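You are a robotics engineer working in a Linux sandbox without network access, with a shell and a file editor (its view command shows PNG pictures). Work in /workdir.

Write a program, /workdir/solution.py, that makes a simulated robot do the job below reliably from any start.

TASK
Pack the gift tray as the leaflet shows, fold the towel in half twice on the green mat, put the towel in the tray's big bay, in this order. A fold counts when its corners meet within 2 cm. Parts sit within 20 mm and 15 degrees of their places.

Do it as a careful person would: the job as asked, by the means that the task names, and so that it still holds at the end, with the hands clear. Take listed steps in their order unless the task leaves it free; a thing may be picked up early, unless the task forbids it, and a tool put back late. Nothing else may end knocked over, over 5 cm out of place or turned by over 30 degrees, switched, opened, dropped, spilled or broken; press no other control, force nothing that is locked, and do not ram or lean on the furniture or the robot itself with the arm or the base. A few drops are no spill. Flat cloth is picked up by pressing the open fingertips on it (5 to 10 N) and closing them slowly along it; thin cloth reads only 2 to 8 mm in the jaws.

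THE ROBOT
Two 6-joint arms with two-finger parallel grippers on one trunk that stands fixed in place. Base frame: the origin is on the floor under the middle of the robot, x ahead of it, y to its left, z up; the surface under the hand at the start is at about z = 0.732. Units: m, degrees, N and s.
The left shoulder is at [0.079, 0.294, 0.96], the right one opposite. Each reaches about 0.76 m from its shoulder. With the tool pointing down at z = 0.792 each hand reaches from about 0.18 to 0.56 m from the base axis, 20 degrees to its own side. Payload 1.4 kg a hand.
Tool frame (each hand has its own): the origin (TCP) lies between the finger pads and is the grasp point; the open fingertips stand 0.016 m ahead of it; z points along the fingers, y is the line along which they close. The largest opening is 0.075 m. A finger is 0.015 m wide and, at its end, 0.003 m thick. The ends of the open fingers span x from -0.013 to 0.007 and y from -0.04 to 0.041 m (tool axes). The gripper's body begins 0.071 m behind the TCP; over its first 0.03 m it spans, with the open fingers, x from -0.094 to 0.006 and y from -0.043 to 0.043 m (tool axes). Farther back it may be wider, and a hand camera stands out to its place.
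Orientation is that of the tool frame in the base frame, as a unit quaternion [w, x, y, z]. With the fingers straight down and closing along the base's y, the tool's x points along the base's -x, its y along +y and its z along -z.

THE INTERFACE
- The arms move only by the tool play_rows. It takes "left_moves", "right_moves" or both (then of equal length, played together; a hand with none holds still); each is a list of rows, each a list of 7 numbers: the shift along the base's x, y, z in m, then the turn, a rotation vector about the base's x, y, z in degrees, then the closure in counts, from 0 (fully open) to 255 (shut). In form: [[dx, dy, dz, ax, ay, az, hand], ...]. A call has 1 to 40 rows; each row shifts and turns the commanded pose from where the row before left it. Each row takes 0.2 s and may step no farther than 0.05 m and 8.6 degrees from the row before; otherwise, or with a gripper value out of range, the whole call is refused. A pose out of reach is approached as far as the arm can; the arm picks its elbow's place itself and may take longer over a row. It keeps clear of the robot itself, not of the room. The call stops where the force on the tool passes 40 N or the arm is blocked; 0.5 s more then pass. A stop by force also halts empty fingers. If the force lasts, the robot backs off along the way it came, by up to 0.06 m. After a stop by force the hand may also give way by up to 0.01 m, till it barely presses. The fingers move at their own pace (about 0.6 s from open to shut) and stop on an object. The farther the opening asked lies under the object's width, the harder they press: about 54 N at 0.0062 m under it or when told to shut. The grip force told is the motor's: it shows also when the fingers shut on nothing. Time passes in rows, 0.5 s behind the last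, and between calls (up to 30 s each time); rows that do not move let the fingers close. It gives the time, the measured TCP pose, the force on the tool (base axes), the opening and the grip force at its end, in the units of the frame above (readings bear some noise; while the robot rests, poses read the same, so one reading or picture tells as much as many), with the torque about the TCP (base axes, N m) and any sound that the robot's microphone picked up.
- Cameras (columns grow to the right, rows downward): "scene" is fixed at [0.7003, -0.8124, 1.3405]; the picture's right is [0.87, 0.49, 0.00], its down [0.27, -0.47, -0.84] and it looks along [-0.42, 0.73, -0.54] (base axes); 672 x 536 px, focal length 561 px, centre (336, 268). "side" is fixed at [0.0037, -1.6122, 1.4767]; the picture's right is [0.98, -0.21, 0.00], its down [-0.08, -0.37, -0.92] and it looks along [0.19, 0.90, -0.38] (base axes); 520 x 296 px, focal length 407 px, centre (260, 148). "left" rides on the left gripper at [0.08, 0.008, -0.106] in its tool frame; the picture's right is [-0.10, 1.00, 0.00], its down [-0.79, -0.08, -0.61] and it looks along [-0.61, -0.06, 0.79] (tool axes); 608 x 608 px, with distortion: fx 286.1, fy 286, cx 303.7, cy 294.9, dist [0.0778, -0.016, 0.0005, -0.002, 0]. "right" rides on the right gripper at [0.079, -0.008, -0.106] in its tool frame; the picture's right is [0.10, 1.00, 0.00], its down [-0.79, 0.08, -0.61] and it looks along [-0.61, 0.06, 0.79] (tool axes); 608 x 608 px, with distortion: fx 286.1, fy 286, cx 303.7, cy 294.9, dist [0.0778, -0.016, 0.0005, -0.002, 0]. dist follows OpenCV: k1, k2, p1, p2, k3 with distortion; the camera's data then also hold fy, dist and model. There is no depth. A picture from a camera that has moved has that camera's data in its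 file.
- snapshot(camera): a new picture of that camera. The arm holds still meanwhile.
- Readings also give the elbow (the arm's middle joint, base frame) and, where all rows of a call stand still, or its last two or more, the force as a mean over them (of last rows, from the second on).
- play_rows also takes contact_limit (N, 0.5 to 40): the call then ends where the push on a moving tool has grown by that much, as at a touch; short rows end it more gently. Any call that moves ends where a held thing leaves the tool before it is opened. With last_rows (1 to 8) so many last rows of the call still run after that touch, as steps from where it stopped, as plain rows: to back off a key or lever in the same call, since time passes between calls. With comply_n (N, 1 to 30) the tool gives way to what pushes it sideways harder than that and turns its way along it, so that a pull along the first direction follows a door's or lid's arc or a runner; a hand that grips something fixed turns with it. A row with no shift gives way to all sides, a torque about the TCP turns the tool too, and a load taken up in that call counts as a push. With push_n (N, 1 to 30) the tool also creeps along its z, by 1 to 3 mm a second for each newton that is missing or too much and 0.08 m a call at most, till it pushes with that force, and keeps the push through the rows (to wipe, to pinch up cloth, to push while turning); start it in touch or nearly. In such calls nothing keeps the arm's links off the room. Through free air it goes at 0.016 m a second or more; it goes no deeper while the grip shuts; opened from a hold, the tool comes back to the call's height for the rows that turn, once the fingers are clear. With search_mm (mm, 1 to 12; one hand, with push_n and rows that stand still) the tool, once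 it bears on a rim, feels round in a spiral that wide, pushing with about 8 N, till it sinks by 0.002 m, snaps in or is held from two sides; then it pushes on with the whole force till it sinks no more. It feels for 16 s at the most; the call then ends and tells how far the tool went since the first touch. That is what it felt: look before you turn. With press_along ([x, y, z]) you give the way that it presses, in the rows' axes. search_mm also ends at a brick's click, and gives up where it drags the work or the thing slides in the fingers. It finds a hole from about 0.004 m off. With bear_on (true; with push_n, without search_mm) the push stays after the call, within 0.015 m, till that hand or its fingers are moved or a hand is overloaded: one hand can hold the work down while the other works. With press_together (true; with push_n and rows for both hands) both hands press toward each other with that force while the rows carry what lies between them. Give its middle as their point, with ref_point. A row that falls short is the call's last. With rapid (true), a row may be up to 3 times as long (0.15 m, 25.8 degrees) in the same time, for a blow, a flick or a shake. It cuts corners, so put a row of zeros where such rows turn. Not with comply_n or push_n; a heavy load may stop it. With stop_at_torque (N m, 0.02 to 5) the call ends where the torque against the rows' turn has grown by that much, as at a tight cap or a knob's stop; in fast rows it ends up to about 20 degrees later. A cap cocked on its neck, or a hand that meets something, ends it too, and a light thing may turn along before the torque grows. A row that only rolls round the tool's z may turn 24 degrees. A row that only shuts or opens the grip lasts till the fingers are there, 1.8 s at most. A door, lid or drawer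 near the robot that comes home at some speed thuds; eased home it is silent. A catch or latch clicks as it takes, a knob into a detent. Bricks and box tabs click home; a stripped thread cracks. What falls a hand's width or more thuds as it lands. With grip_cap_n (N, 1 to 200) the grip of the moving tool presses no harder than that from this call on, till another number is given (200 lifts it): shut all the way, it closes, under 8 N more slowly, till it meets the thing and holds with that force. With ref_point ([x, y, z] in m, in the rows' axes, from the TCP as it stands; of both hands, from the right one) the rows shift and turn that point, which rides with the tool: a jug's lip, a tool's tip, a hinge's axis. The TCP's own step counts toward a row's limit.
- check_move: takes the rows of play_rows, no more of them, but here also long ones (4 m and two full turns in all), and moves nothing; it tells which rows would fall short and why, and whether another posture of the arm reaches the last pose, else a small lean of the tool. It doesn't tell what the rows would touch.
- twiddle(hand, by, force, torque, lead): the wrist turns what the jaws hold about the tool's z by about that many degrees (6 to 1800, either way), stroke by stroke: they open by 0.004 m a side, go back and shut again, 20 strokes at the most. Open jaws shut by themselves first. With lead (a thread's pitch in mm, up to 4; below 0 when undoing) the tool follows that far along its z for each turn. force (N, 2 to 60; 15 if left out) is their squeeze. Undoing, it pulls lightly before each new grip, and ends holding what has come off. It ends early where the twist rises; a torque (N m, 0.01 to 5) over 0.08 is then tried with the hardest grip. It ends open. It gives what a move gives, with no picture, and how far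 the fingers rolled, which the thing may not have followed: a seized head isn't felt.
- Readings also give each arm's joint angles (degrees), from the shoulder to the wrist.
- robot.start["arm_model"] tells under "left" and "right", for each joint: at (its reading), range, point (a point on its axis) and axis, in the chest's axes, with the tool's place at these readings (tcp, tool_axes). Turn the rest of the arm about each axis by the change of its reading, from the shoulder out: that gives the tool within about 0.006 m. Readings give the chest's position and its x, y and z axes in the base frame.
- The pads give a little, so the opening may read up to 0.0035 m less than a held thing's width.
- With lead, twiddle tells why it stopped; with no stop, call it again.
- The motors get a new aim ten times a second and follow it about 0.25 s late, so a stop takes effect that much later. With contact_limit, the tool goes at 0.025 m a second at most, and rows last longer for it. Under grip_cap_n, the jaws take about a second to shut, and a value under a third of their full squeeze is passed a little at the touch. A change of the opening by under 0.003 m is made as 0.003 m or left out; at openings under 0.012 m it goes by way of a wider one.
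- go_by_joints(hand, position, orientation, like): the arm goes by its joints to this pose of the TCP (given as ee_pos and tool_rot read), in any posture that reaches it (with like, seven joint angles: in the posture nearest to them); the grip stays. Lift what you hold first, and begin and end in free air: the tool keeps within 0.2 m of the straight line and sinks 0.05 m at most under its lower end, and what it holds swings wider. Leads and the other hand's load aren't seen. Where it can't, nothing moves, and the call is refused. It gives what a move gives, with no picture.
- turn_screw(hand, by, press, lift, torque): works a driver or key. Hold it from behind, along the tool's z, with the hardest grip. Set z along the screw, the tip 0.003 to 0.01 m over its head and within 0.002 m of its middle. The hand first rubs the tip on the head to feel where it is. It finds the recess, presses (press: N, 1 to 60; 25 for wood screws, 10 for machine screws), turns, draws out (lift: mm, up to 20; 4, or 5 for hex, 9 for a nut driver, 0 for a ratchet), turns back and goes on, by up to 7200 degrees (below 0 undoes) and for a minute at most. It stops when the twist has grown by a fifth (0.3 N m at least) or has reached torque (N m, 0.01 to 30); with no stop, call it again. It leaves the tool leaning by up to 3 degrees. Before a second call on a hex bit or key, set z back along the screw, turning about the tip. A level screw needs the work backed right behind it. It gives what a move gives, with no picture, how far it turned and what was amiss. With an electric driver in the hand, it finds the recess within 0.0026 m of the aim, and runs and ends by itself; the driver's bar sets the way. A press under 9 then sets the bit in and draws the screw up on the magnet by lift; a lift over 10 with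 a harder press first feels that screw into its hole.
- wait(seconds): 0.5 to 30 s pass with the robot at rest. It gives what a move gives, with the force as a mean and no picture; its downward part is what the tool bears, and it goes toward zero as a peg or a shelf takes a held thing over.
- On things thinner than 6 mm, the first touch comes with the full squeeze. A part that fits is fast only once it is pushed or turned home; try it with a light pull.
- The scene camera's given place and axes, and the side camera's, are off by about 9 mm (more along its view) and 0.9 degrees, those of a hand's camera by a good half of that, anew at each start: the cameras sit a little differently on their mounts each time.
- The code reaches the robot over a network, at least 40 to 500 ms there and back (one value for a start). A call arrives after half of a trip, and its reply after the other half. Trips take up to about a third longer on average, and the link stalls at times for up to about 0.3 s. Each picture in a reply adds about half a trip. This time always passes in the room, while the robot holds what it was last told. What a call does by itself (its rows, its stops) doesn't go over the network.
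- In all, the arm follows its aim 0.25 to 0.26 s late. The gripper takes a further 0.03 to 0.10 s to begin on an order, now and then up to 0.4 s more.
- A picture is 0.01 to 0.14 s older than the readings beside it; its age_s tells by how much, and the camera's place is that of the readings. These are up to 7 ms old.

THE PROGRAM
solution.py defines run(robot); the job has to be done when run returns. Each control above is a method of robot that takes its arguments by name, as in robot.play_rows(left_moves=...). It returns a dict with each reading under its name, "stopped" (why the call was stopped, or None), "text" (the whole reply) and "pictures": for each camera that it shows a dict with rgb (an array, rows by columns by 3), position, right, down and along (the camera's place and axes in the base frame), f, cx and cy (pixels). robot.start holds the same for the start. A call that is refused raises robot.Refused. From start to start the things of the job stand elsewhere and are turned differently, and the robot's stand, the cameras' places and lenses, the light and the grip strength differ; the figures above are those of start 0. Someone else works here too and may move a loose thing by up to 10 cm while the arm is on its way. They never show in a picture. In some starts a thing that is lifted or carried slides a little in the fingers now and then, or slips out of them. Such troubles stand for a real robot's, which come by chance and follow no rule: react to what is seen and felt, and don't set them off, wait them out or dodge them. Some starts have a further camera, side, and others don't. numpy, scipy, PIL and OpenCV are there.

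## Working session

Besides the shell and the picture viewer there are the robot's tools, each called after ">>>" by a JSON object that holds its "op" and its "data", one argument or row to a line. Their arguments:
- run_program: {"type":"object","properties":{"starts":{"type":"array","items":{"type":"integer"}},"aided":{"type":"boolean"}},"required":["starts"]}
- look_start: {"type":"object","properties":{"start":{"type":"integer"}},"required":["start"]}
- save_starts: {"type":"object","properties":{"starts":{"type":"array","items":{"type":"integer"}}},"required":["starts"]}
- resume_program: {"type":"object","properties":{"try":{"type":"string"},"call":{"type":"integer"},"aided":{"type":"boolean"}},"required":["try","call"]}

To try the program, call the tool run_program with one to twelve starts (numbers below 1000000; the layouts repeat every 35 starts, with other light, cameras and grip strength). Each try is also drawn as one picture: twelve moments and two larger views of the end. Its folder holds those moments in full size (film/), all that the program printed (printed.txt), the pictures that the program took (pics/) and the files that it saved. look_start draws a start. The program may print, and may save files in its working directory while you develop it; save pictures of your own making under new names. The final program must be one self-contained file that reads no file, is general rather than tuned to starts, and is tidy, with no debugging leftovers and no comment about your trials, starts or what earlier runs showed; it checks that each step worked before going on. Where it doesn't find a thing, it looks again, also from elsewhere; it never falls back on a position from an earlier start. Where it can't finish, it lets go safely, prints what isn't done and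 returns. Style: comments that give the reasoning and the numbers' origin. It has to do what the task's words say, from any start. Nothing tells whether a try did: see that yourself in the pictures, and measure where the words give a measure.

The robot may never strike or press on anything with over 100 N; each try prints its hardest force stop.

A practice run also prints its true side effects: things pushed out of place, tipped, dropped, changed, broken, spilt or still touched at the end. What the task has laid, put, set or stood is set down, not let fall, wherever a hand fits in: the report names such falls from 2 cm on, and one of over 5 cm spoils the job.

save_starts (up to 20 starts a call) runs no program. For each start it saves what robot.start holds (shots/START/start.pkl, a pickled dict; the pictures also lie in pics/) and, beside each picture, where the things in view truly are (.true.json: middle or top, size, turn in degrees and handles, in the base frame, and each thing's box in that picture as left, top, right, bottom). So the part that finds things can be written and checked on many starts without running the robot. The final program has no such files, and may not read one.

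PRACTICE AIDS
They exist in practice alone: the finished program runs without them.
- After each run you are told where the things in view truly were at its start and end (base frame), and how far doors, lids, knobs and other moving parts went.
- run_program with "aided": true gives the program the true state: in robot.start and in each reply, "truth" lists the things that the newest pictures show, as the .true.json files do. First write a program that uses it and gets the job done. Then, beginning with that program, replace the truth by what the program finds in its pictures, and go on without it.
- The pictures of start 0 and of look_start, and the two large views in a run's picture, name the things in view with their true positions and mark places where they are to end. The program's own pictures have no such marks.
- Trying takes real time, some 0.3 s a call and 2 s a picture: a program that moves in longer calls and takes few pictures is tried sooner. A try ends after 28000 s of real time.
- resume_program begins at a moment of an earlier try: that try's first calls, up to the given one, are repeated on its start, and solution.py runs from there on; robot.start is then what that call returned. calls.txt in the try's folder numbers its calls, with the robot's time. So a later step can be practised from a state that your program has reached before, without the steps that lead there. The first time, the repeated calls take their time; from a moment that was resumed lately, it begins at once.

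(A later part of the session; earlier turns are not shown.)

```bash
cd /workdir/dev; cat t_f3.py; cat aid.py spy.py e16.py; cat ../runs/032_start29/out.txt | cut -c1-330 | tail -60
```

```text
from ld import *
import re,glob,sys
def tips(c,line):
    o={}
    for m in re.finditer(r' ([lr]) \[(\S+), (\S+), (\S+)\] \[(.*?)\] F (\[.*?\]) w (\S+) (\S+)',line):
        h={'l':'left','r':'right'}[m[1]]; j=np.array(m[5].split(),float)
        o[h]=np.r_[carry(inverse(c.mat),np.array([m[2],m[3],m[4]],float)+fingertips(c.true_tool(h,j))-arm_chain(h,j)[0][:3,3])*1e3,float(m[7])*1e3,float(m[8]),eval(m[6])]
    return o
rows=[]
for f in sorted(sum((glob.glob(f'/workdir/runs/{r}_*/log.pkl') for r in sys.argv[1:]),[])):
    try: txt=open(f.replace('log.pkl','out.txt')).read(); i=txt.rindex('\nPINCH 1'); seg=txt[i:]; fin=np.array(eval(re.search(r'TOWEL m2 (\[\[.*?\]\])',seg)[1]))
    except Exception: continue
    c=Calibration(); c.state=pickle.load(open(f,'rb'))['state']
    ini=np.array(eval(re.findall(r'TOWEL m1 (\[\[.*?\]\])',txt[:i])[-1]))
    before=[l for l in txt[:i].split('\n') if l[:1]=='#']; k=max(k for k,l in enumerate(before) if ") 5 {'push_n" in l)
    after=[l for l in seg.split('\n') if l[:1]=='#']; r=next(k for k,l in enumerate(after) if re.search(r'w 0.04',l))
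    for b,t,h in zip((0,3),(1,2),('right','left')):
        P=tips(c,before[k])[h]; C=tips(c,before[-3])[h]; A=tips(c,after[r-1])[h]; B=tips(c,after[r])[h]
        e=np.interp(P[1],ini[[1,2],1],ini[[1,2],0]); z=eval(re.findall(r'pinch_pose %s .* z (\[.*?\])'%h,txt[:i])[-1].replace('[ ','[').replace('  ',' ').replace('  ',' ').replace('  ',' ').replace(' ]',']').replace(' ',','))
        rows.append(dict(run=f[14:25],left=h=='left',pinch=P[0]-e,inset=abs(P[1]-ini[t][1]),pz=P[2],cx=C[0]-P[0],cy=C[1]-P[1],cz=C[2],Fz=P[7],w=A[3],G=A[4],stop=len(before)-k-4,tilt=np.degrees(np.arccos(-z[2])),land=A[0]-fin[b][0],z=A[2],open=B[0]-A[0],slide=fin[b][0]-ini[b][0],flap=fin[t][0]-A[0],res=fin[t][0]-fin[b][0],resy=fin[t][1]-fin[b][1]))
pickle.dump(rows,open('/workdir/data/f1.pkl','wb'))
for r in sorted(rows,key=lambda r:(r['left'],r['flap'])): print(*[v if isinstance(v,str) else '%s %.1f'%(k,v) if k=='w' else '%s %.0f'%(k,v) for k,v in r.items()])
K=list(rows[0])[2:]
for l in (0,1):
    R=np.array([[r[k] for k in K] for r in rows if r['left']==l]); print(len(R),*['%s %.1f±%.1f r%.2f;'%(k,R[:,i].mean(),R[:,i].std(),np.corrcoef(R[:,i],R[:,K.index('flap')])[0,1]) for i,k in enumerate(K)])
# ---- development harness (never part of the final program)
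import pickle, time, traceback
np.set_printoptions(linewidth=220,suppress=True,precision=4)
def out(*a):
    with open('out.txt','a') as f: print(*a,file=f)
class Tap:
    """logs calls and keeps pictures"""
    def __init__(s,robot):
        s.robot=robot; s.start=robot.start; s.Refused=robot.Refused; s.log=[]; s.last=robot.start; s.T={}; s.n=0; s.t0=time.time(); s.note(robot.start)
    def note(s,r):
        T=r.get('truth') or []; T=T['things'] if isinstance(T,dict) else T
        for t in T: s.T[t['name']]=t
        return T
    def play_rows(s,**k):
        t=time.time(); r=s.robot.play_rows(**k); s.last=r; s.n+=1
        hs=[h for h in HANDS if h+'_moves' in k]
        out('#%d t%.1f (%.0f+%.1f)'%(s.n,r['t'],t-s.t0,time.time()-t),len(k[hs[0]+'_moves']),{a:b for a,b in k.items() if 'moves' not in a} or '',*[x for h in hs for x in (h[0],r[h+'_ee_pos'],np.delete(r[h+'_joint angles'],2).round().astype(int),'F',r[h+'_contact_force'],'w',r[h+'_gripper_width'],r[h+'_grasp_force'])],r['stopped'] or '', [l for l in r['text'].split('\n') if 'sound' in l.lower() or 'heard' in l.lower()] or '')
        return r
    def snapshot(s,camera):
        t=time.time(); r=s.robot.snapshot(camera=camera); s.n+=1; T=s.note(r)
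        s.log.append(dict(n=s.n,cam=camera,pic=dict(r['pictures'][camera]),truth=T,read={k:v for k,v in s.last.items() if k not in('pictures','truth','text')}))
        out('#%d snap'%s.n,camera,'idx',len(s.log)-1,'(%.1f)'%(time.time()-t))
        return r
    def save(s,**extra):
        pickle.dump(dict(log=s.log,T=s.T,**extra),open('log.pkl','wb'))
_pic=Arms.picture
def _picture(self,hand):
    v=_pic(self,hand); self.robot.log[-1].update(joints=v.joints,slack=v.slack,opening=v.opening,view=None); return v
Arms.picture=_picture
def gauge(arms,T):
    m=T['green mat']; return arms.calibration.mat@inverse(flat_pose(*m['top'][:2],MAT_Z,wrap(m['yaw']+90,180)))
NAMES=['blue left-foot slide','blue right-foot slide','soap bar','nail brush','bubble bath']
real_run=run
def run(robot):
    tap=Tap(robot); arms=Arms(tap)
    try: arms=experiment(tap,arms) or arms
    except Exception: out(traceback.format_exc()); print(traceback.format_exc().strip().split("\n")[-1])
    tap.save(state=arms.calibration.state,cov=arms.calibration.covariance,gains=arms.gains)
def checkpoint(tap,obj):
    class P(pickle.Pickler):
        def persistent_id(s,o):
            if o is tap: return 'tap'
            if isinstance(o,type) and o.__name__ in globals() and globals()[o.__name__] is o: return 'cls:'+o.__name__
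    with open('ck_%d.pkl'%tap.n,'wb') as f: P(f).dump((obj,tap.T))
    out('CHECKPOINT',tap.n)
def restore(tap,run,n):
    class U(pickle.Unpickler):
        def persistent_load(s,p): return tap if p=='tap' else globals()[p[4:]]
    obj,T=U(open(f'/workdir/runs/{run}/ck_{n}.pkl','rb')).load(); tap.T={**T,**tap.T}; tap.n=n; return obj
# ---- logs what the program believes against the truth (if aided)
def part_truth(tap,arms,part,like=None):
    n=NAMES[['left slide','right slide','soap','brush','bottle'].index(part.name)]; t=tap.T.get(n)
    if t is None or 'green mat' not in tap.T: return None,{}
    F=gauge(arms,tap.T)@flat_pose(*t['centre'][:2],t['foot_top_z'][0],t['yaw']+(90 if 'slide' in n else 0))
    if like is not None:
        F=min((F@flat_pose(0,0,0,u-part.turns[0]) for u in (part.turns if len(part.turns)<4 else range(360))),key=lambda f:gap(f,like)[1])
    return F,t
def show(F): return 'None' if F is None else '(%.0f,%.0f,%.0f|%.0f t%.0f)'%(*F[:3,3]*1e3,yaw_of(F),np.degrees(np.arccos(np.clip(F[2,2],-1,1))))
def perr(sc,part,P):
    if P is None: return 'LOST'
    F,t=part_truth(sc.arms.robot,sc.arms,part,P)
    if F is None: return show(P)
    e=(carry(P,part.middle)-carry(gauge(sc.arms,sc.arms.robot.T),t['centre']))*1e3
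    return '%s err %s yaw %.0f truetilt %d'%(show(P),e.round().astype(int),yaw_of(inverse(F)@P),t['tilt'])
def spy(cls,name,after):
    f=getattr(cls,name)
    def g(self,*a,**k):
        t=time.process_time(); r=f(self,*a,**k); after(self,a,r,time.process_time()-t); return r
    setattr(cls,name,g)
def _mark(sc,part,kind,prior):
    sc.arms.robot.log[-1].update(part=part.name,kind=kind,prior=prior,state=sc.arms.calibration.state.copy())
_last={}
spy(Scene,'match',lambda s,a,r,t:_last.__setitem__(a[0].name,r))
spy(Scene,'look',lambda s,a,r,t:s.arms.robot.log[-1].update(camera=r.camera,tool=r.tool,state=s.arms.calibration.state.copy(),poses={p.name:p.pose for p in s.parts}))
spy(Scene,'recheck',lambda s,a,r,t:(_mark(s,a[0],'rest',a[0].pose),out('RECHECK',a[0].name,r,perr(s,a[0],a[0].pose),'q%.2f s%.2f'%_last[a[0].name][2:],[(p.name,'q%.2f s%.2f'%_last[p.name][2:]) for p in s.parts if p.pose is None] or '')))
spy(Scene,'search',lambda s,a,r,t:out('SEARCHED',a[0].name,perr(s,a[0],a[0].pose),'%.0fs'%t))
spy(Scene,'examine',lambda s,a,r,t:out('EXAMINED',a[0].name,r,a[1].round(3)))
spy(Scene,"inspect",lambda s,a,r,t:out("INSPECTED",a[0].name,perr(s,a[0],a[0].pose),s.is_packed(a[0])))
spy(Scene,"follow_tray",lambda s,a,r,t:out("!TRAY",show(s.arms.calibration.tray)))
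spy(Planner,"tug",lambda s,a,r,t:out("TUG",s.part.name,r and (r[0],r[2])))
spy(Scene,'explore',lambda s,a,r,t:[out('FOUND',p.name,perr(s,p,p.pose)) for p in s.parts]+[out('explore %.0fs'%t)])
def _slid(m,a,r,t):
    P=m.arms.tool(m.hand)@m.held; _mark(m.scene,m.part,'held',P); q=_last[m.part.name]
    out('SLID' if r else 'INHAND',m.part.name,perr(m.scene,m.part,P),'q%.2f s%.2f'%q[2:],'w',m.arms.opening[m.hand])
spy(Move,'has_slid',_slid)
for _n in ('approach','close','carry','lower','deliver'): spy(Move,_n,lambda m,a,r,t,_n=_n:r or out('FAILED',_n,m.part.name))
spy(Part,'lose',lambda p,a,r,t:out('LOSE',p.name,p.hint.round(3)))
def _plan(P,a,pl,t):
    part=P.part
    if not pl: return out('PLAN NONE',part.name)
    g=part.grips[pl.grip]; T=part.pose@g
    out('PLAN',part.name,pl.hand,'c%.1f'%pl.cost,'tilt%d'%np.degrees(np.arcsin(-T[2,0])),'pin',((g[:3,3]+g[:3,:3]@PINCH)*1e3).round(),'hd%d'%np.degrees(np.arctan2(-g[0,1],g[1,1])),'w%d o%d'%(part.width(pl.grip)*1e3,pl.opening*1e3),'goal',show(pl.goal),'%.1fs'%t)
spy(Planner,'next_move',_plan)
def report(tap,sc):
    tap.snapshot('scene')
    for p in sc.parts:
        F,t=part_truth(tap,sc.arms,p)
        if F is not None: F=inverse(sc.arms.calibration.tray)@F; print(p.name,((F[:2,3]-p.place)*1e3).round(),round(yaw_of(F)),end='; ')
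# strokes on the top layer after the first fold
import random,os
R=random.Random(os.urandom(8))
def stroke(T,hand,point,shift,mode,opening,force):
    arms=T.arms; sc=T.scene
    for heading,tilt in sorted(itertools.product((-90,90,0,-45,45),range(-12,40,4)),key=lambda a:abs(a[1]-8)+(0 if a[0]==90*MIRROR[hand] else 30)):
        tool=tip_pose(np.r_[point[:2],MAT_Z+.011],heading+yaw_of(T.frame),tilt)
        if T.usable(hand,tool,opening): break
    else: return out('UNUSABLE')
    sc.go(hand,arms.reach(hand,[shifted(tool,.04*UP)])[0],opening)
    for h in (.006,0.): arms.move({hand:[shifted(tool,h*UP)]},pace=.3)
    press=dict(push_n=force,press_along=[0,0,-1])
    if mode=='pos':
        press={}
        for _ in range(2): arms.move({hand:[shifted(tool,-force*.001*UP)]},pace=.3)
    else: arms.grip([hand],opening,rows=5,**press)
    a=fingertips(arms.tool(hand))
    if mode=='pinch':
        steps=np.r_[np.arange(opening-.004,.011,-.004),.006,0,0]; arms.send({hand:[np.eye(4)]*(len(steps)+1)},{hand:steps},**press); press={}
        for _ in range(2): arms.move({hand:[shifted(arms.tool(hand),(tool[2,3]+.004-arms.tool(hand)[2,3])*UP)]},pace=.3)
    w=arms.opening[hand]
    goal=shifted(arms.tool(hand),shift)
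    for _ in range(2):
        left=(goal-arms.tool(hand))[:3,3]*(1,1,0)
        if np.linalg.norm(left)>.003: arms.move({hand:[shifted(arms.tool(hand),left)]},pace=.1,**press)
    b=fingertips(arms.tool(hand)); F=arms.force[hand]
    if mode=='pinch': arms.grip([hand],opening+.005,rows=3)
    arms.rise(hand,.05,pace=.3)
    return 'hd%d t%d'%(heading,tilt),'z%.0f %.0f'%((a[2]-MAT_Z)*1e3,(b[2]-MAT_Z)*1e3),'F%.0f'%F[2],'w',w,'tip',((b-a)[:2]*1e3).round()
def experiment(tap,arms):
    sc=Scene(arms); sc.explore(); T=Towel(sc); T.fold_first(); checkpoint(tap,T)
    for k in range(8):
        hand=('left','right')[k//2%2]; i,j=(2,3) if hand=='left' else (1,0); along=LEFT if hand=='left' else RIGHT
        L0=tcorners(tap,arms); err=(L0[i]-L0[j])[:2]
        d=R.choice([np.array([-np.sign(err[0]+R.gauss(0,4)),0])]*3+[np.array([0,-np.sign(err[1]+5+R.gauss(0,4))])])*.012
        mode,opening,force=R.choice([('press',0.,2),('press',0.,4),('press',.03,2),('press',.03,4),('pos',0.,4),('pos',.03,4),('pos',.03,7),('pinch',.024,4)])
        ins=R.choice([(.025,.03),(.025,.03),(.05,.03)])
        p=carry(arms.calibration.mat,L0[i]*1e-3)+T.direction(ins[0]*FAR-ins[1]*along)
        r=stroke(T,hand,p,T.direction(d),mode,opening,force)
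        sc.look_at(carry(T.frame,np.r_[T.half*(NEAR+along)*.8,0]),.2,steep=True); tap.log[-1].update(stroke=(hand,T.frame,T.half))
        L1=tcorners(tap,arms); m=(L1-L0)[:,:2].round().astype(int)
        out('STROKE',hand,mode,opening,force,ins,'ask',d*1e3,*(r or ()),'top',m[i],'low',m[j],'others',m[3-i],m[3-j],'z',L1[i,2].round())
#356 t672.5 (1211+1.3) 2  l [0.336, 0.2004, 0.8096] [ 14  14 130  22  85  17] F [1.3, 0.5, 0.2] w 0.0458 0.0  
#357 t674.3 (1212+1.9) 6  l [0.3375, 0.1975, 0.7678] [ 15  22 133  11  85  18] F [-0.1, 0.5, 0.7] w 0.0458 0.1  
#358 t675.6 (1214+1.8) 3  l [0.3354, 0.1969, 0.7643] [ 15  22 133  11  85  17] F [-1.1, 0.6, 0.4] w 0.0458 0.0  
#359 t676.8 (1216+4.6) 3  l [0.3356, 0.1974, 0.757] [ 15  24 133  10  85  17] F [-0.4, 0.5, 1.0] w 0.0458 0.2  
#360 t678.5 (1220+5.5) 5 {'push_n': 7, 'press_along': [0, 0, -1]} l [0.3353, 0.197, 0.7535] [ 15  25 133   9  85  17] F [-2.5, 1.0, 8.2] w 0.0458 0.1  
#361 t687.3 (1226+37.5) 11  l [0.3373, 0.1877, 0.7541] [ 15  25 133   8  82  18] F [-1.1, 0.5, 5.7] w 0.0073 22.6  
#362 t688.8 (1263+7.4) 4  l [0.3349, 0.1948, 0.7663] [ 15  22 133  12  84  18] F [-0.2, -0.7, -1.6] w 0.0067 18.6  
#363 t690.1 (1271+6.5) 3  l [0.3349, 0.1953, 0.7772] [ 15  20 132  14  84  18] F [-1.2, -0.4, -1.0] w 0.0067 19.1  
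PINCH 2 [0.0067] {'left': np.float64(43.0)} corners [[-150.7, 170.7]]
#364 t695.3 (1277+18.2) 23  l [0.3574, -0.0832, 0.8422] [50 44 75 46 96 52] F [-1.9, 2.7, -0.3] w 0.0067 18.7  
#365 snap left idx 91 (2.4)
#366 t698.2 (1298+10.6) 10  l [0.356, -0.1432, 0.7744] [55 62 57 47 97 56] F [-2.4, 4.4, 1.8] w 0.0067 19.1  
#367 t699.5 (1308+6.3) 3  l [0.3559, -0.1437, 0.771] [55 62 57 46 98 56] F [1.9, 0.3, 2.3] w 0.0067 18.9  
#368 t700.8 (1315+6.3) 3  l [0.3558, -0.1439, 0.7718] [55 62 58 46 98 57] F [2.2, -2.5, 1.6] w 0.0067 18.8  
#369 t702.4 (1321+10.8) 4  l [0.3555, -0.1533, 0.7752] [55 61 59 43 96 57] F [4.7, -5.7, -0.6] w 0.0584 0.0  
#370 t704.5 (1332+6.9) 7  l [0.3532, -0.1459, 0.8327] [55 58 52 56 96 57] F [-0.5, 0.5, -1.8] w 0.0586 0.1  
#371 t707.8 (1339+3.4) 11  l [0.4135, 0.0191, 0.8958] [28 39 75 63 76 86] F [2.7, -2.0, -0.5] w 0.075 0.0  
#372 snap left idx 92 (1.7)
#373 t711.2 (1345+3.2) 11  l [0.2883, 0.3088, 0.9713] [ -2  -4 110  70  90  -2] F [2.4, -1.6, 1.2] w 0.075 0.0  
#374 t713.9 (1348+2.7) 10  r [0.4228, -0.1581, 0.8944] [ 9 33 85 65 75 69] F [3.0, -0.2, 1.4] w 0.075 0.2  
#375 snap right idx 93 (1.6)
MEASURED 4 [-60. -89.] 4.0 [[-121.5, -184.8], [-132.4, -7.1], [16.1, -181.2], [-2.8, 3.4]]
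TOWEL m4 [[-125, -178, 3], [-124, -182, 10], [-118, -185, 16], [-101, -174, 30]] c1-c0 [1, -4] c2-c3 [-17, -11] c2-c0 [7, -7] c3-c0 [24, 4]
TOWEL  [[-125, -178, 3], [-124, -182, 10], [-118, -185, 16], [-101, -174, 30]] c1-c0 [1, -4] c2-c3 [-17, -11] c2-c0 [7, -7] c3-c0 [24, 4]
F2 [[1, -4], [7, -7], [24, 4]] 24
CHECKPOINT 375
hanging_pose  [-91.9, -332.6, 203.3] z [-0.    0.09 -1.  ] y [-1. -0.  0.] 
hanging_pose  [-91.9, -332.6, 148.3] z [-0.    0.09 -1.  ] y [-1. -0.  0.] 
hanging_pose  [33.1, -348.0, 31.3] z [-0.17  0.09 -0.98] y [-0.98 -0.02  0.17] 
pinch_pose right [-70.6, -153.4, 8.0] z [ 0.12  0.19 -0.97] y [-0.1   0.98  0.18] 0
hanging_pose  [-74.8, -92.6, 75.3] z [ 0.09  0.01 -1.  ] y [-0.07  1.    0.  ] 
hanging_pose  [-74.8, -92.6, 205.3] z [ 0.09  0.01 -1.  ] y [-0.07  1.    0.  ] 
#376 t717.6 (1353+4.0) 12  r [0.372, -0.1176, 0.8072] [ 24  28 112  28  82  20] F [2.3, 1.2, 0.4] w 0.075 0.1  
#377 snap right idx 94 (1.8)
#378 t718.9 (1358+1.2) 2  r [0.3719, -0.1176, 0.8071] [ 24  28 112  28  82  20] F [2.0, 0.8, -0.3] w 0.075 0.1  
#379 t720.8 (1360+3.2) 6  r [0.3706, -0.1159, 0.7724] [ 25  32 115  20  82  20] F [0.0, -1.2, 1.7] w 0.075 0.0  
#380 t722.0 (1363+3.8) 3  r [0.3696, -0.1176, 0.7676] [ 25  33 115  20  82  20] F [-1.1, -1.2, 1.5] w 0.075 0.1  
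#381 t723.3 (1367+3.7) 3  r [0.3716, -0.1171, 0.7619] [ 24  34 114  19  82  20] F [-1.8, 0.3, 1.5] w 0.075 0.1  
#382 t724.9 (1370+6.4) 5 {'push_n': 7, 'press_along': [0, 0, -1]} r [0.3714, -0.1172, 0.7578] [ 24  35 115  18  82  20] F [-2.9, -1.0, 8.6] w 0.075 0.1  
#383 t731.1 (1377+34.6) 18  r [0.3756, -0.1053, 0.7606] [ 24  35 114  16  79  20] F [-1.5, 0.1, 6.6] w 0.0124 47.7  
#384 t732.6 (1411+10.3) 4  r [0.374, -0.1111, 0.7673] [ 24  33 114  18  80  20] F [2.1, 1.3, -0.2] w 0.012 46.4  
#385 t734.0 (1422+10.0) 4  r [0.3704, -0.1141, 0.7788] [ 24  32 114  22  81  20] F [0.2, 0.3, -2.1] w 0.012 45.9  
PINCH 4 [0.012] {'right': np.float64(52.8)} corners [[-121.5, -184.8]]
#386 t736.1 (1432+12.2) 7  r [0.3676, -0.055, 0.8316] [36 35 93 46 92 31] F [-2.7, -1.5, -0.6] w 0.0118 44.8  
#387 snap right idx 95 (2.0)
#388 t738.8 (1446+16.5) 9  r [0.3672, -0.0525, 0.9555] [36 31 70 73 92 31] F [-1.5, -1.3, -1.7] w 0.0118 44.4  
#389 t744.9 (1462+43.5) 27  r [0.3539, -0.2982, 0.9534] [  6   4 106  68  85 -83] F [-1.9, 0.5, -0.8] w 0.0109 40.1  
#390 t750.0 (1506+22.5) 22  r [0.4835, -0.3135, 0.7846] [  2  50  78  59  84 -90] F [-3.1, 0.0, 0.1] w 0.0107 39.6  
#391 t751.2 (1528+5.9) 3  r [0.4825, -0.3135, 0.782] [  2  51  77  60  84 -90] F [-2.8, -0.1, -0.2] w 0.0107 39.0  
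#392 t752.5 (1534+6.5) 3  r [0.4821, -0.3137, 0.7818] [  2  51  77  60  84 -90] F [-0.6, 0.4, -0.1] w 0.0107 39.0  
#393 t754.7 (1541+11.0) 4  r [0.476, -0.3145, 0.7812] [  2  51  76  62  84 -90] F [-1.0, 0.4, 1.3] w 0.075 0.0  
#394 t756.8 (1552+6.5) 7  r [0.4744, -0.3139, 0.8451] [  2  47  70  74  84 -90] F [-1.7, 0.2, -0.7] w 0.075 0.1  
#395 t758.9 (1559+1.8) 6  r [0.4459, -0.2475, 0.8919] [ 18  38  78  70 102 -61] F [3.1, 1.2, -0.6] w 0.075 0.1  
#396 snap right idx 96 (1.6)
TOWEL  [[87, -404, 6], [96, -401, 10], [95, -392, 16], [89, -378, 27]] c1-c0 [9, 3] c2-c3 [6, -14] c2-c0 [8, 12] c3-c0 [2, 26]
FS [[9, 3], [8, 12], [2, 26]] 26
#397 t763.6 (1562+4.9) 18  r [0.2818, -0.421, 0.9726] [-28   1 105  69  91  -3] F [1.7, -1.2, 0.8] w 0.075 0.1  
RSS 535
#398 snap scene idx 97 (1.2)
PARTS left slide [-1. -0.] -1 right slide [4. 3.] -1 soap [2. 2.] -93 brush [-3. -2.] 89 bottle [-1.  1.] 124
```

```bash
cd /workdir; ls runs; grep -hE "^F1|^F2|^FS| F1 | F2 | FS " runs/03[0-4]*/out.txt | head -5; for d in runs/03[0-4]*; do echo $d $(grep -E "(^| )(F1|F2|FS) " $d/out.txt | sed 's/^[0-9. ]*//' | tr '\n' ' '); done
```

```text
003_start0
004_start0
005_start0
005_start3
005_start6
006_start0
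007_start0
007_start21
007_start24
008_start0
009_start0
009_start6
010_start0
011_start0
012_start0
012_start23
013_start0
013_start12
013_start18
013_start21
014_start0
014_start12
014_start18
014_start21
014_start3
014_start6
015_start0
016_start0
016_start12
016_start18
016_start21
016_start3
016_start6
017_start0
017_start12
017_start18
017_start21
018_start0
018_start10
018_start18
018_start24
019_start18
020_start1
020_start11
020_start2
020_start4
020_start5
020_start7
020_start8
020_start9
021_start7
022_start0
022_start10
022_start13
022_start18
022_start34
022_start7
023_start0
023_start13
024_start10
024_start13
024_start21
024_start23
024_start34
024_start7
025_start0
025_start18
025_start2
025_start21
025_start3
025_start5
026_start0
026_start12
026_start18
026_start2
026_start21
026_start23
026_start3
026_start5
027_start0
027_start1
027_start12
027_start18
027_start2
027_start21
027_start23
027_start3
027_start5
027_start7
028_start5
029_start18
030_start0
030_start1
030_start11
030_start12
030_start18
030_start19
030_start2
030_start26
030_start3
030_start5
030_start6
030_start7
031_start10
031_start14
031_start15
031_start16
031_start17
031_start19
031_start20
031_start21
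031_start23
032_start10
032_start21
032_start22
032_start25
032_start27
032_start28
032_start29
032_start30
032_start31
032_start32
034_start31
034_start36
034_start38
034_start40
034_start43
034_start50
034_start52
034_start54
F1 [-5. -8.] [-15. -12.]
F2 [[-4, -7], [-4, -16], [6, -4]] 16
F1 [-9. -5.] [-1. -9.]
F2 [[-10, -2], [-10, -5], [-7, 1]] 11
F1 [-2. -8.] [  7. -12.]
runs/030_start0 F1 [-5. -8.] [-15. -12.] F2 [[-4, -7], [-4, -16], [6, -4]] 16
runs/030_start1
runs/030_start11 F1 [-9. -5.] [-1. -9.] F2 [[-10, -2], [-10, -5], [-7, 1]] 11
runs/030_start12 F1 [-2. -8.] [ 7. -12.] F2 [[-2, -6], [-6, -4], [-3, -5]] 7
runs/030_start18
runs/030_start19
runs/030_start2
runs/030_start26 F1 [-8. -8.] [ -1. -11.] F2 [[-9, -7], [-9, -6], [-5, -7]] 11
runs/030_start3 F1 [-5. -7.] [ -7. -12.] F2 [[-5, -5], [-12, -7], [-4, 2]] 14
runs/030_start5 F1 [ 1. -9.] [ -4. -13.] F2 [[2, -7], [-3, -5], [3, -7]] 8
runs/030_start6
runs/030_start7
runs/031_start10
runs/031_start14 F1 [ 3. -7.] [ 1. -12.] F2 [[2, -4], [4, -1], [4, 1]] 5 FS [[11, 6], [7, 11], [2, 3]] 13
runs/031_start15 F1 [-2. -4.] [-16. -11.] F2 [[-2, -3], [2, -9], [20, 0]] 22 FS [[8, 0], [11, 6], [5, 18]] 19
runs/031_start16 F1 [-8. -7.] [ -7. -13.] F2 [[-8, -4], [-10, -12], [-12, -3]] 16 FS [[2, -6], [8, -10], [-8, -16]] 18
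runs/031_start17 F1 [ 0. -6.] [ 0. -10.] F2 [[0, -4], [3, -8], [8, -2]] 9 FS [[7, 2], [12, 5], [4, -2]] 13
runs/031_start19 F1 [ 6. -5.] [-1. -8.] F2 [[5, -4], [8, -9], [10, -3]] 12 FS [[9, 7], [14, 11], [5, 5]] 18
runs/031_start20 F1 [ 1. -6.] [ -2. -12.] F2 [[1, -4], [1, -4], [6, -4]] 7 FS [[10, 5], [11, 5], [4, 2]] 12
runs/031_start21
runs/031_start23 F1 [-0. -1.] [-10. -6.] F2 [[-1, 2], [7, -4], [13, 8]] 15 FS [[3, -1], [11, 9], [-1, 11]] 14
runs/032_start10 F1 [-8. -7.] [ -2. -12.] F2 [[-8, -4], [-9, -12], [-8, -2]] 15 FS [[4, -8], [10, -11], [-5, -19]] 20
runs/032_start21 F1 [1. 0.] [ 0. -11.] F2 [[0, 1], [8, -15], [8, -3]] 18 FS [[0, -2], [12, 7], [-5, -2]] 19
runs/032_start22 F1 [-9. -8.] [ 1. -12.] F2 [[-8, -8], [-5, -6], [0, -7]] 11 FS [[12, -3], [10, 0], [3, -4]] 12
runs/032_start25 F1 [ 3. -5.] [ -2. -10.] F2 [[2, -2], [9, -25], [10, -20]] 27 FS [[10, 3], [34, 8], [27, 7]] 35
runs/032_start27 F1 [ 2. -7.] [-1. -9.] F2 [[1, -5], [3, -6], [6, -2]] 7 FS [[10, 6], [5, 3], [-2, 1]] 13
runs/032_start28 F1 [ 3. -7.] [ -2. -10.] F2 [[2, -5], [1, -2], [7, -4]] 8 FS [[12, 5], [11, 6], [5, 2]] 13
runs/032_start29 F1 [ 1. -3.] [-19. -13.] F2 [[1, -4], [7, -7], [24, 4]] 24 FS [[9, 3], [8, 12], [2, 26]] 26
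runs/032_start30 F1 [ 6. -5.] [ 5. -9.] F2 [[5, -3], [5, -1], [6, 1]] 6 FS [[9, 10], [5, 11], [-2, 3]] 13
runs/032_start31
runs/032_start32 F1 [ 3. -8.] [ -3. -14.] F2 [[2, -6], [-9, -4], [3, 0]] 13 FS [[10, 4], [8, -9], [5, -1]] 13
runs/034_start31 STROKE left pos 0.03 4 (0.025, 0.03) ask [-12. 0.] hd-90 t8 z9 6 F1 w 0.0303 tip [-11. -2.] top [-11 -1] low [-8 -1] others [0 0] [0 0] z 11.0 STROKE right pos 0.0 4 (0.025, 0.03) ask [12. 0.] hd90 t8 z8 8 F1 w 0.0 tip [11. 2.] top [10 1] low [10 1] others [0 0] [0 0] z 13.0 STROKE left pos 0.03 4 (0.025, 0.03) ask [ 0. 12.] hd-90 t8 z8 7 F1 w 0.0303 tip [2. 9.] top [3 8] low [2 6] others [-2 2] [-3 2] z 10.0 STROKE left pos 0.0 4 (0.05, 0.03) ask [12. 0.] hd-90 t8 z7 7 F1 w 0.0 tip [11. 0.] top [9 0] low [ 7 -1] others [0 0] [0 0] z 10.0
runs/034_start36 STROKE left pos 0.0 4 (0.05, 0.03) ask [-12. 0.] hd-90 t8 z7 7 F1 w 0.0 tip [-8. -2.] top [-8 -3] low [-7 -2] others [0 0] [0 0] z 9.0
runs/034_start38 STROKE left pos 0.03 7 (0.025, 0.03) ask [12. 0.] hd45 t4 z13 12 F1 w 0.0302 tip [10. 1.] top [0 0] low [0 0] others [0 0] [0 0] z 9.0
runs/034_start40 STROKE right pos 0.03 4 (0.05, 0.03) ask [-12. 0.] hd90 t8 z7 7 F1 w 0.0304 tip [-10. 0.] top [-7 4] low [-7 4] others [0 0] [0 0] z 11.0
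runs/034_start43 STROKE left press 0.03 2 (0.025, 0.03) ask [12. 0.] hd0 t4 z11 11 F1 w 0.0299 tip [0. 0.] top [-2 0] low [0 0] others [0 0] [0 0] z 8.0 STROKE left press 0.0 2 (0.025, 0.03) ask [ 0. 12.] hd0 t4 z9 9 F1 w 0.0 tip [ 0. -0.] top [0 0] low [0 0] others [0 0] [0 0] z 9.0 STROKE right pinch 0.024 4 (0.05, 0.03) ask [ 0. 12.] hd90 t8 z6 16 F1 w 0.007 tip [ 1. 13.] top [1 1] low [-1 0] others [-1 -2] [ 0 -1] z 10.0
runs/034_start50 STROKE left pos 0.0 4 (0.025, 0.03) ask [12. 0.] hd-90 t8 z8 8 F1 w 0.0 tip [12. 0.] top [ 8 -1] low [ 5 -1] others [0 0] [0 0] z 10.0 STROKE right pos 0.03 4 (0.025, 0.03) ask [-12. 0.] hd90 t8 z7 7 F2 w 0.03 tip [-7. 2.] top [-7 2] low [-7 1] others [0 0] [0 0] z 12.0
runs/034_start52
runs/034_start54 STROKE left pos 0.03 7 (0.05, 0.03) ask [-12. 0.] hd-90 t8 z6 6 F2 w 0.0302 tip [-7. -1.] top [-11 -1] low [-9 -1] others [-1 1] [0 1] z 10.0 STROKE left pos 0.03 7 (0.05, 0.03) ask [-12. 0.] hd-90 t8 z6 6 F2 w 0.0302 tip [-5. -1.] top [-7 -3] low [-7 -3] others [0 0] [0 0] z 10.0 STROKE right pos 0.0 4 (0.05, 0.03) ask [-12. 0.] hd90 t8 z7 7 F1 w 0.0 tip [-10. -1.] top [-9 3] low [-9 4] others [0 0] [0 0] z 13.0
```

```bash
cd /workdir/dev; python3 t_f3.py 030 031 032 034 2>&1 | tail -70
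```

```text
032_start10 left 0 pinch -11 inset 31 pz 0 cx -0 cy 0 cz 1 Fz 4 w 2.5 G 53 stop 0 tilt 11 land 5 z 10 open -1 slide 5 flap -13 res -8 resy -7
032_start22 left 0 pinch -6 inset 35 pz 1 cx -3 cy 1 cz 2 Fz 6 w 2.4 G 54 stop 0 tilt 22 land 4 z 11 open -3 slide 12 flap -13 res -9 resy -8
031_start16 left 0 pinch -4 inset 33 pz -0 cx -1 cy -0 cz 1 Fz 4 w 2.4 G 59 stop 0 tilt 14 land 3 z 10 open -3 slide 7 flap -11 res -8 resy -7
030_start11 left 0 pinch -8 inset 31 pz 0 cx -0 cy -1 cz 0 Fz 6 w 2.5 G 50 stop 2 tilt 11 land 2 z 9 open -3 slide 4 flap -11 res -9 resy -5
030_start26 left 0 pinch -7 inset 31 pz 1 cx -1 cy 6 cz 1 Fz 4 w 2.6 G 55 stop 2 tilt 28 land 3 z 10 open -2 slide 7 flap -11 res -8 resy -8
034_start31 left 0 pinch -5 inset 34 pz 1 cx -1 cy 2 cz 2 Fz 4 w 2.4 G 52 stop 0 tilt 33 land 8 z 11 open -8 slide 6 flap -8 res 0 resy 1
031_start15 left 0 pinch -6 inset 34 pz 2 cx 3 cy 3 cz 3 Fz 4 w 2.2 G 58 stop 1 tilt 33 land 4 z 10 open -4 slide 8 flap -6 res -2 resy -4
032_start21 left 0 pinch 1 inset 37 pz 5 cx 2 cy 6 cz 5 Fz 2 w 2.4 G 50 stop 0 tilt 44 land 7 z 11 open -8 slide 15 flap -6 res 1 resy 0
031_start23 left 0 pinch 1 inset 37 pz 4 cx -0 cy 4 cz 5 Fz 5 w 2.3 G 57 stop 0 tilt 44 land 6 z 11 open -7 slide 12 flap -6 res 0 resy -1
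032_start25 left 0 pinch -5 inset 36 pz 3 cx 0 cy 4 cz 3 Fz 4 w 2.3 G 58 stop 1 tilt 33 land 8 z 12 open -10 slide 9 flap -5 res 3 resy -5
034_start52 left 0 pinch -6 inset 30 pz 0 cx 2 cy 2 cz 3 Fz 4 w 2.3 G 57 stop 0 tilt 11 land 6 z 11 open -4 slide 5 flap -5 res 1 resy -5
031_start17 left 0 pinch -4 inset 33 pz -0 cx 2 cy 0 cz 2 Fz 3 w 2.3 G 57 stop 1 tilt 11 land 4 z 10 open -1 slide 7 flap -4 res 0 resy -6
032_start28 left 0 pinch -6 inset 33 pz 3 cx 2 cy 5 cz 4 Fz 4 w 2.2 G 57 stop 1 tilt 37 land 7 z 11 open -8 slide 8 flap -4 res 3 resy -7
032_start29 left 0 pinch -4 inset 36 pz 2 cx 1 cy 5 cz 2 Fz 6 w 2.3 G 53 stop 1 tilt 37 land 5 z 11 open -4 slide 8 flap -4 res 1 resy -3
031_start20 left 0 pinch -2 inset 36 pz 1 cx -1 cy 1 cz 2 Fz 4 w 2.3 G 53 stop 0 tilt 22 land 5 z 11 open -2 slide 6 flap -4 res 1 resy -6
034_start50 left 0 pinch -7 inset 33 pz 2 cx 1 cy 6 cz 1 Fz 6 w 2.2 G 59 stop 1 tilt 33 land 6 z 10 open -7 slide 4 flap -4 res 2 resy -6
030_start12 left 0 pinch -6 inset 32 pz 1 cx -0 cy 4 cz 4 Fz 4 w 2.2 G 52 stop 1 tilt 33 land 1 z 11 open -3 slide 7 flap -3 res -2 resy -8
031_start14 left 0 pinch -3 inset 35 pz 2 cx -2 cy 3 cz 3 Fz 4 w 2.2 G 50 stop 0 tilt 33 land 6 z 11 open -4 slide 5 flap -3 res 3 resy -7
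034_start36 left 0 pinch -6 inset 32 pz 0 cx 4 cy 1 cz 1 Fz 5 w 2.4 G 51 stop 0 tilt 11 land 7 z 11 open -4 slide 7 flap -3 res 4 resy -8
034_start40 left 0 pinch -4 inset 35 pz 1 cx 1 cy 4 cz 3 Fz 5 w 2.3 G 50 stop 0 tilt 37 land 7 z 11 open -8 slide 8 flap -3 res 4 resy -8
032_start30 left 0 pinch -6 inset 34 pz 3 cx 1 cy 3 cz 4 Fz 5 w 2.4 G 52 stop 0 tilt 37 land 9 z 11 open -8 slide 6 flap -3 res 6 resy -5
032_start27 left 0 pinch -6 inset 32 pz 3 cx -0 cy 4 cz 5 Fz 6 w 2.2 G 45 stop 0 tilt 33 land 5 z 10 open -4 slide 6 flap -3 res 2 resy -7
032_start32 left 0 pinch -3 inset 36 pz 2 cx -0 cy 4 cz 3 Fz 5 w 2.4 G 56 stop 1 tilt 33 land 5 z 11 open -7 slide 6 flap -2 res 3 resy -8
030_start5/ left 0 pinch -4 inset 36 pz 2 cx 1 cy 5 cz 4 Fz 4 w 2.4 G 50 stop 1 tilt 37 land 2 z 12 open -8 slide 12 flap -1 res 1 resy -9
031_start19 left 0 pinch 0 inset 37 pz 4 cx 0 cy 4 cz 5 Fz 4 w 2.2 G 60 stop 0 tilt 44 land 6 z 11 open -8 slide 11 flap -0 res 6 resy -5
030_start0/ left 0 pinch -7 inset 31 pz -1 cx 4 cy 0 cz -0 Fz 5 w 2.2 G 54 stop 2 tilt 11 land -5 z 10 open -7 slide 15 flap -0 res -5 resy -8
034_start38 left 0 pinch -6 inset 33 pz 0 cx -0 cy 3 cz 2 Fz 4 w 2.9 G 13 stop 0 tilt 14 land -3 z 11 open -6 slide 16 flap 0 res -3 resy -8
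030_start3/ left 0 pinch -6 inset 33 pz -0 cx 0 cy 3 cz 0 Fz 4 w 2.2 G 51 stop 2 tilt 14 land -5 z 11 open -6 slide 16 flap 0 res -5 resy -7
034_start43 left 0 pinch -3 inset 31 pz -0 cx 2 cy 1 cz 1 Fz 5 w 2.2 G 60 stop 1 tilt 11 land -2 z 10 open -6 slide 18 flap 1 res -1 resy -11
034_start54 left 0 pinch -1 inset 41 pz 4 cx 1 cy 3 cz 4 Fz 5 w 2.2 G 60 stop 0 tilt 44 land 7 z 11 open -6 slide 10 flap 1 res 8 resy -9
032_start29 left 1 pinch -8 inset 32 pz -0 cx -1 cy -1 cz -2 Fz 3 w 3.8 G 53 stop 1 tilt 14 land 9 z 11 open -1 slide 13 flap -28 res -19 resy -13
031_start15 left 1 pinch -4 inset 33 pz -0 cx -5 cy -1 cz -1 Fz 3 w 3.2 G 59 stop 1 tilt 22 land 9 z 10 open -2 slide 15 flap -25 res -16 resy -11
031_start23 left 1 pinch -2 inset 37 pz 4 cx 0 cy -3 cz 5 Fz 3 w 2.7 G 57 stop 0 tilt 41 land 14 z 13 open -13 slide 24 flap -24 res -10 resy -6
030_start0/ left 1 pinch -7 inset 33 pz -1 cx -0 cy -1 cz 1 Fz 5 w 3.1 G 41 stop 2 tilt 11 land 3 z 11 open -10 slide 21 flap -18 res -15 resy -12
031_start16 left 1 pinch -7 inset 31 pz -2 cx -1 cy -0 cz -2 Fz 5 w 2.4 G 58 stop 0 tilt 11 land 10 z 10 open -2 slide 11 flap -17 res -7 resy -13
032_start25 left 1 pinch -4 inset 34 pz 2 cx 1 cy -5 cz 3 Fz 4 w 2.3 G 58 stop 1 tilt 33 land 12 z 10 open -7 slide 10 flap -14 res -2 resy -10
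032_start32 left 1 pinch -7 inset 32 pz -1 cx 2 cy -0 cz -1 Fz 4 w 3.2 G 56 stop 1 tilt 11 land 10 z 10 open -2 slide 23 flap -13 res -3 resy -14
034_start31 left 1 pinch -2 inset 34 pz 2 cx -1 cy -1 cz 4 Fz 3 w 2.1 G 52 stop 0 tilt 28 land 12 z 12 open -12 slide 11 flap -13 res -1 resy -7
032_start28 left 1 pinch -3 inset 33 pz 2 cx -1 cy -5 cz 3 Fz 4 w 2.2 G 57 stop 1 tilt 28 land 10 z 11 open -5 slide 9 flap -12 res -2 resy -10
034_start36 left 1 pinch -5 inset 33 pz 0 cx 1 cy -0 cz 1 Fz 4 w 2.2 G 52 stop 0 tilt 14 land 11 z 12 open -4 slide 7 flap -12 res -1 resy -12
031_start20 left 1 pinch -5 inset 32 pz 2 cx -0 cy -2 cz 3 Fz 5 w 2.1 G 57 stop 0 tilt 37 land 10 z 12 open -9 slide 8 flap -12 res -2 resy -12
032_start21 left 1 pinch -1 inset 35 pz 3 cx 1 cy -5 cz 5 Fz 4 w 2.9 G 50 stop 0 tilt 44 land 12 z 13 open -10 slide 34 flap -12 res 0 resy -11
034_start38 left 1 pinch -3 inset 33 pz 0 cx -3 cy 1 cz 4 Fz 6 w 2.9 G 13 stop 0 tilt 11 land 8 z 11 open -11 slide 8 flap -12 res -4 resy -11
034_start54 left 1 pinch -2 inset 34 pz 3 cx 1 cy -3 cz 4 Fz 3 w 2.2 G 60 stop 0 tilt 41 land 13 z 11 open -9 slide 15 flap -11 res 2 resy -13
032_start27 left 1 pinch -5 inset 31 pz 1 cx 1 cy 0 cz 2 Fz 6 w 2.5 G 49 stop 0 tilt 11 land 10 z 11 open -4 slide 7 flap -11 res -1 resy -9
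030_start5/ left 1 pinch -6 inset 33 pz 0 cx 1 cy -1 cz 1 Fz 5 w 2.4 G 50 stop 1 tilt 22 land 7 z 9 open -1 slide 9 flap -11 res -4 resy -13
031_start19 left 1 pinch -1 inset 36 pz 3 cx -0 cy -4 cz 4 Fz 4 w 2.1 G 61 stop 0 tilt 41 land 10 z 11 open -7 slide 13 flap -11 res -1 resy -8
031_start14 left 1 pinch -6 inset 32 pz 3 cx -0 cy -2 cz 3 Fz 4 w 2.2 G 50 stop 0 tilt 33 land 12 z 13 open -13 slide 7 flap -11 res 1 resy -12
030_start3/ left 1 pinch -5 inset 33 pz -1 cx -2 cy 2 cz 2 Fz 5 w 2.4 G 52 stop 2 tilt 11 land 4 z 11 open -10 slide 8 flap -11 res -7 resy -12
032_start10 left 1 pinch -7 inset 32 pz -0 cx -1 cy -1 cz 1 Fz 3 w 2.5 G 27 stop 0 tilt 14 land 8 z 10 open -1 slide 6 flap -10 res -2 resy -12
031_start17 left 1 pinch -5 inset 34 pz -0 cx 2 cy 1 cz 1 Fz 5 w 2.6 G 57 stop 1 tilt 11 land 10 z 11 open -2 slide 7 flap -10 res 0 resy -10
034_start40 left 1 pinch 0 inset 33 pz 1 cx -0 cy -0 cz 3 Fz 1 w 2.3 G 50 stop 0 tilt 22 land 13 z 12 open -10 slide 8 flap -10 res 3 resy -10
030_start26 left 1 pinch -5 inset 32 pz 0 cx -1 cy -2 cz 0 Fz 4 w 2.4 G 55 stop 2 tilt 28 land 9 z 10 open -4 slide 5 flap -10 res -1 resy -11
034_start50 left 1 pinch -5 inset 33 pz 0 cx 3 cy -0 cz -1 Fz 2 w 2.2 G 54 stop 1 tilt 22 land 12 z 13 open -12 slide 15 flap -10 res 2 resy -11
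034_start43 left 1 pinch -7 inset 32 pz -2 cx 1 cy -1 cz -2 Fz 6 w 2.2 G 60 stop 1 tilt 11 land -2 z 11 open -7 slide 11 flap -10 res -12 resy -16
032_start30 left 1 pinch -5 inset 33 pz 1 cx 1 cy -1 cz 2 Fz 4 w 2.2 G 52 stop 0 tilt 24 land 14 z 12 open -14 slide 6 flap -9 res 5 resy -9
032_start22 left 1 pinch -5 inset 32 pz -3 cx 0 cy -0 cz -1 Fz 3 w 2.4 G 54 stop 0 tilt 11 land 10 z 11 open -3 slide 9 flap -9 res 1 resy -12
030_start11 left 1 pinch -8 inset 31 pz -1 cx -1 cy 2 cz -1 Fz 4 w 2.5 G 47 stop 2 tilt 11 land 8 z 10 open -2 slide 2 flap -9 res -1 resy -9
034_start52 left 1 pinch -3 inset 33 pz 0 cx 1 cy 0 cz 3 Fz 5 w 3.1 G 8 stop 0 tilt 11 land 11 z 11 open -1 slide 9 flap -8 res 3 resy -9
030_start12 left 1 pinch -3 inset 33 pz -1 cx -3 cy 1 cz 3 Fz 7 w 2.7 G 26 stop 1 tilt 11 land 7 z 9 open -2 slide 8 flap 0 res 7 resy -12
30 pinch -4.6±2.7 r0.40; inset 33.9±2.4 r0.28; pz 1.6±1.5 r0.15; cx 0.6±1.6 r0.43; cy 2.9±1.9 r0.27; cz 2.5±1.5 r0.27; Fz 4.5±0.8 r0.04; w 2.3±0.2 r-0.34; G 52.9±8.3 r-0.16; stop 0.6±0.7 r0.04; tilt 27.2±11.8 r0.22; land 4.1±3.6 r-0.25; z 10.7±0.5 r0.30; open -5.4±2.4 r-0.46; slide 8.9±3.9 r0.43; flap -4.5±3.9 r1.00; res -0.4±4.6 r0.66; resy -6.2±2.6 r-0.28;
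30 pinch -4.5±2.1 r0.12; inset 32.9±1.2 r-0.17; pz 0.4±1.7 r-0.10; cx -0.1±1.7 r0.23; cy -1.0±1.8 r0.20; cz 1.7±2.1 r0.23; Fz 4.0±1.2 r0.34; w 2.5±0.4 r-0.52; G 49.1±13.1 r-0.33; stop 0.6±0.7 r-0.03; tilt 21.5±11.0 r-0.14; land 9.4±3.4 r-0.13; z 11.1±1.1 r-0.17; open -6.4±4.3 r0.01; slide 11.3±6.6 r-0.41; flap -12.3±5.4 r1.00; res -2.9±6.0 r0.83; resy -11.0±2.1 r-0.06;
```

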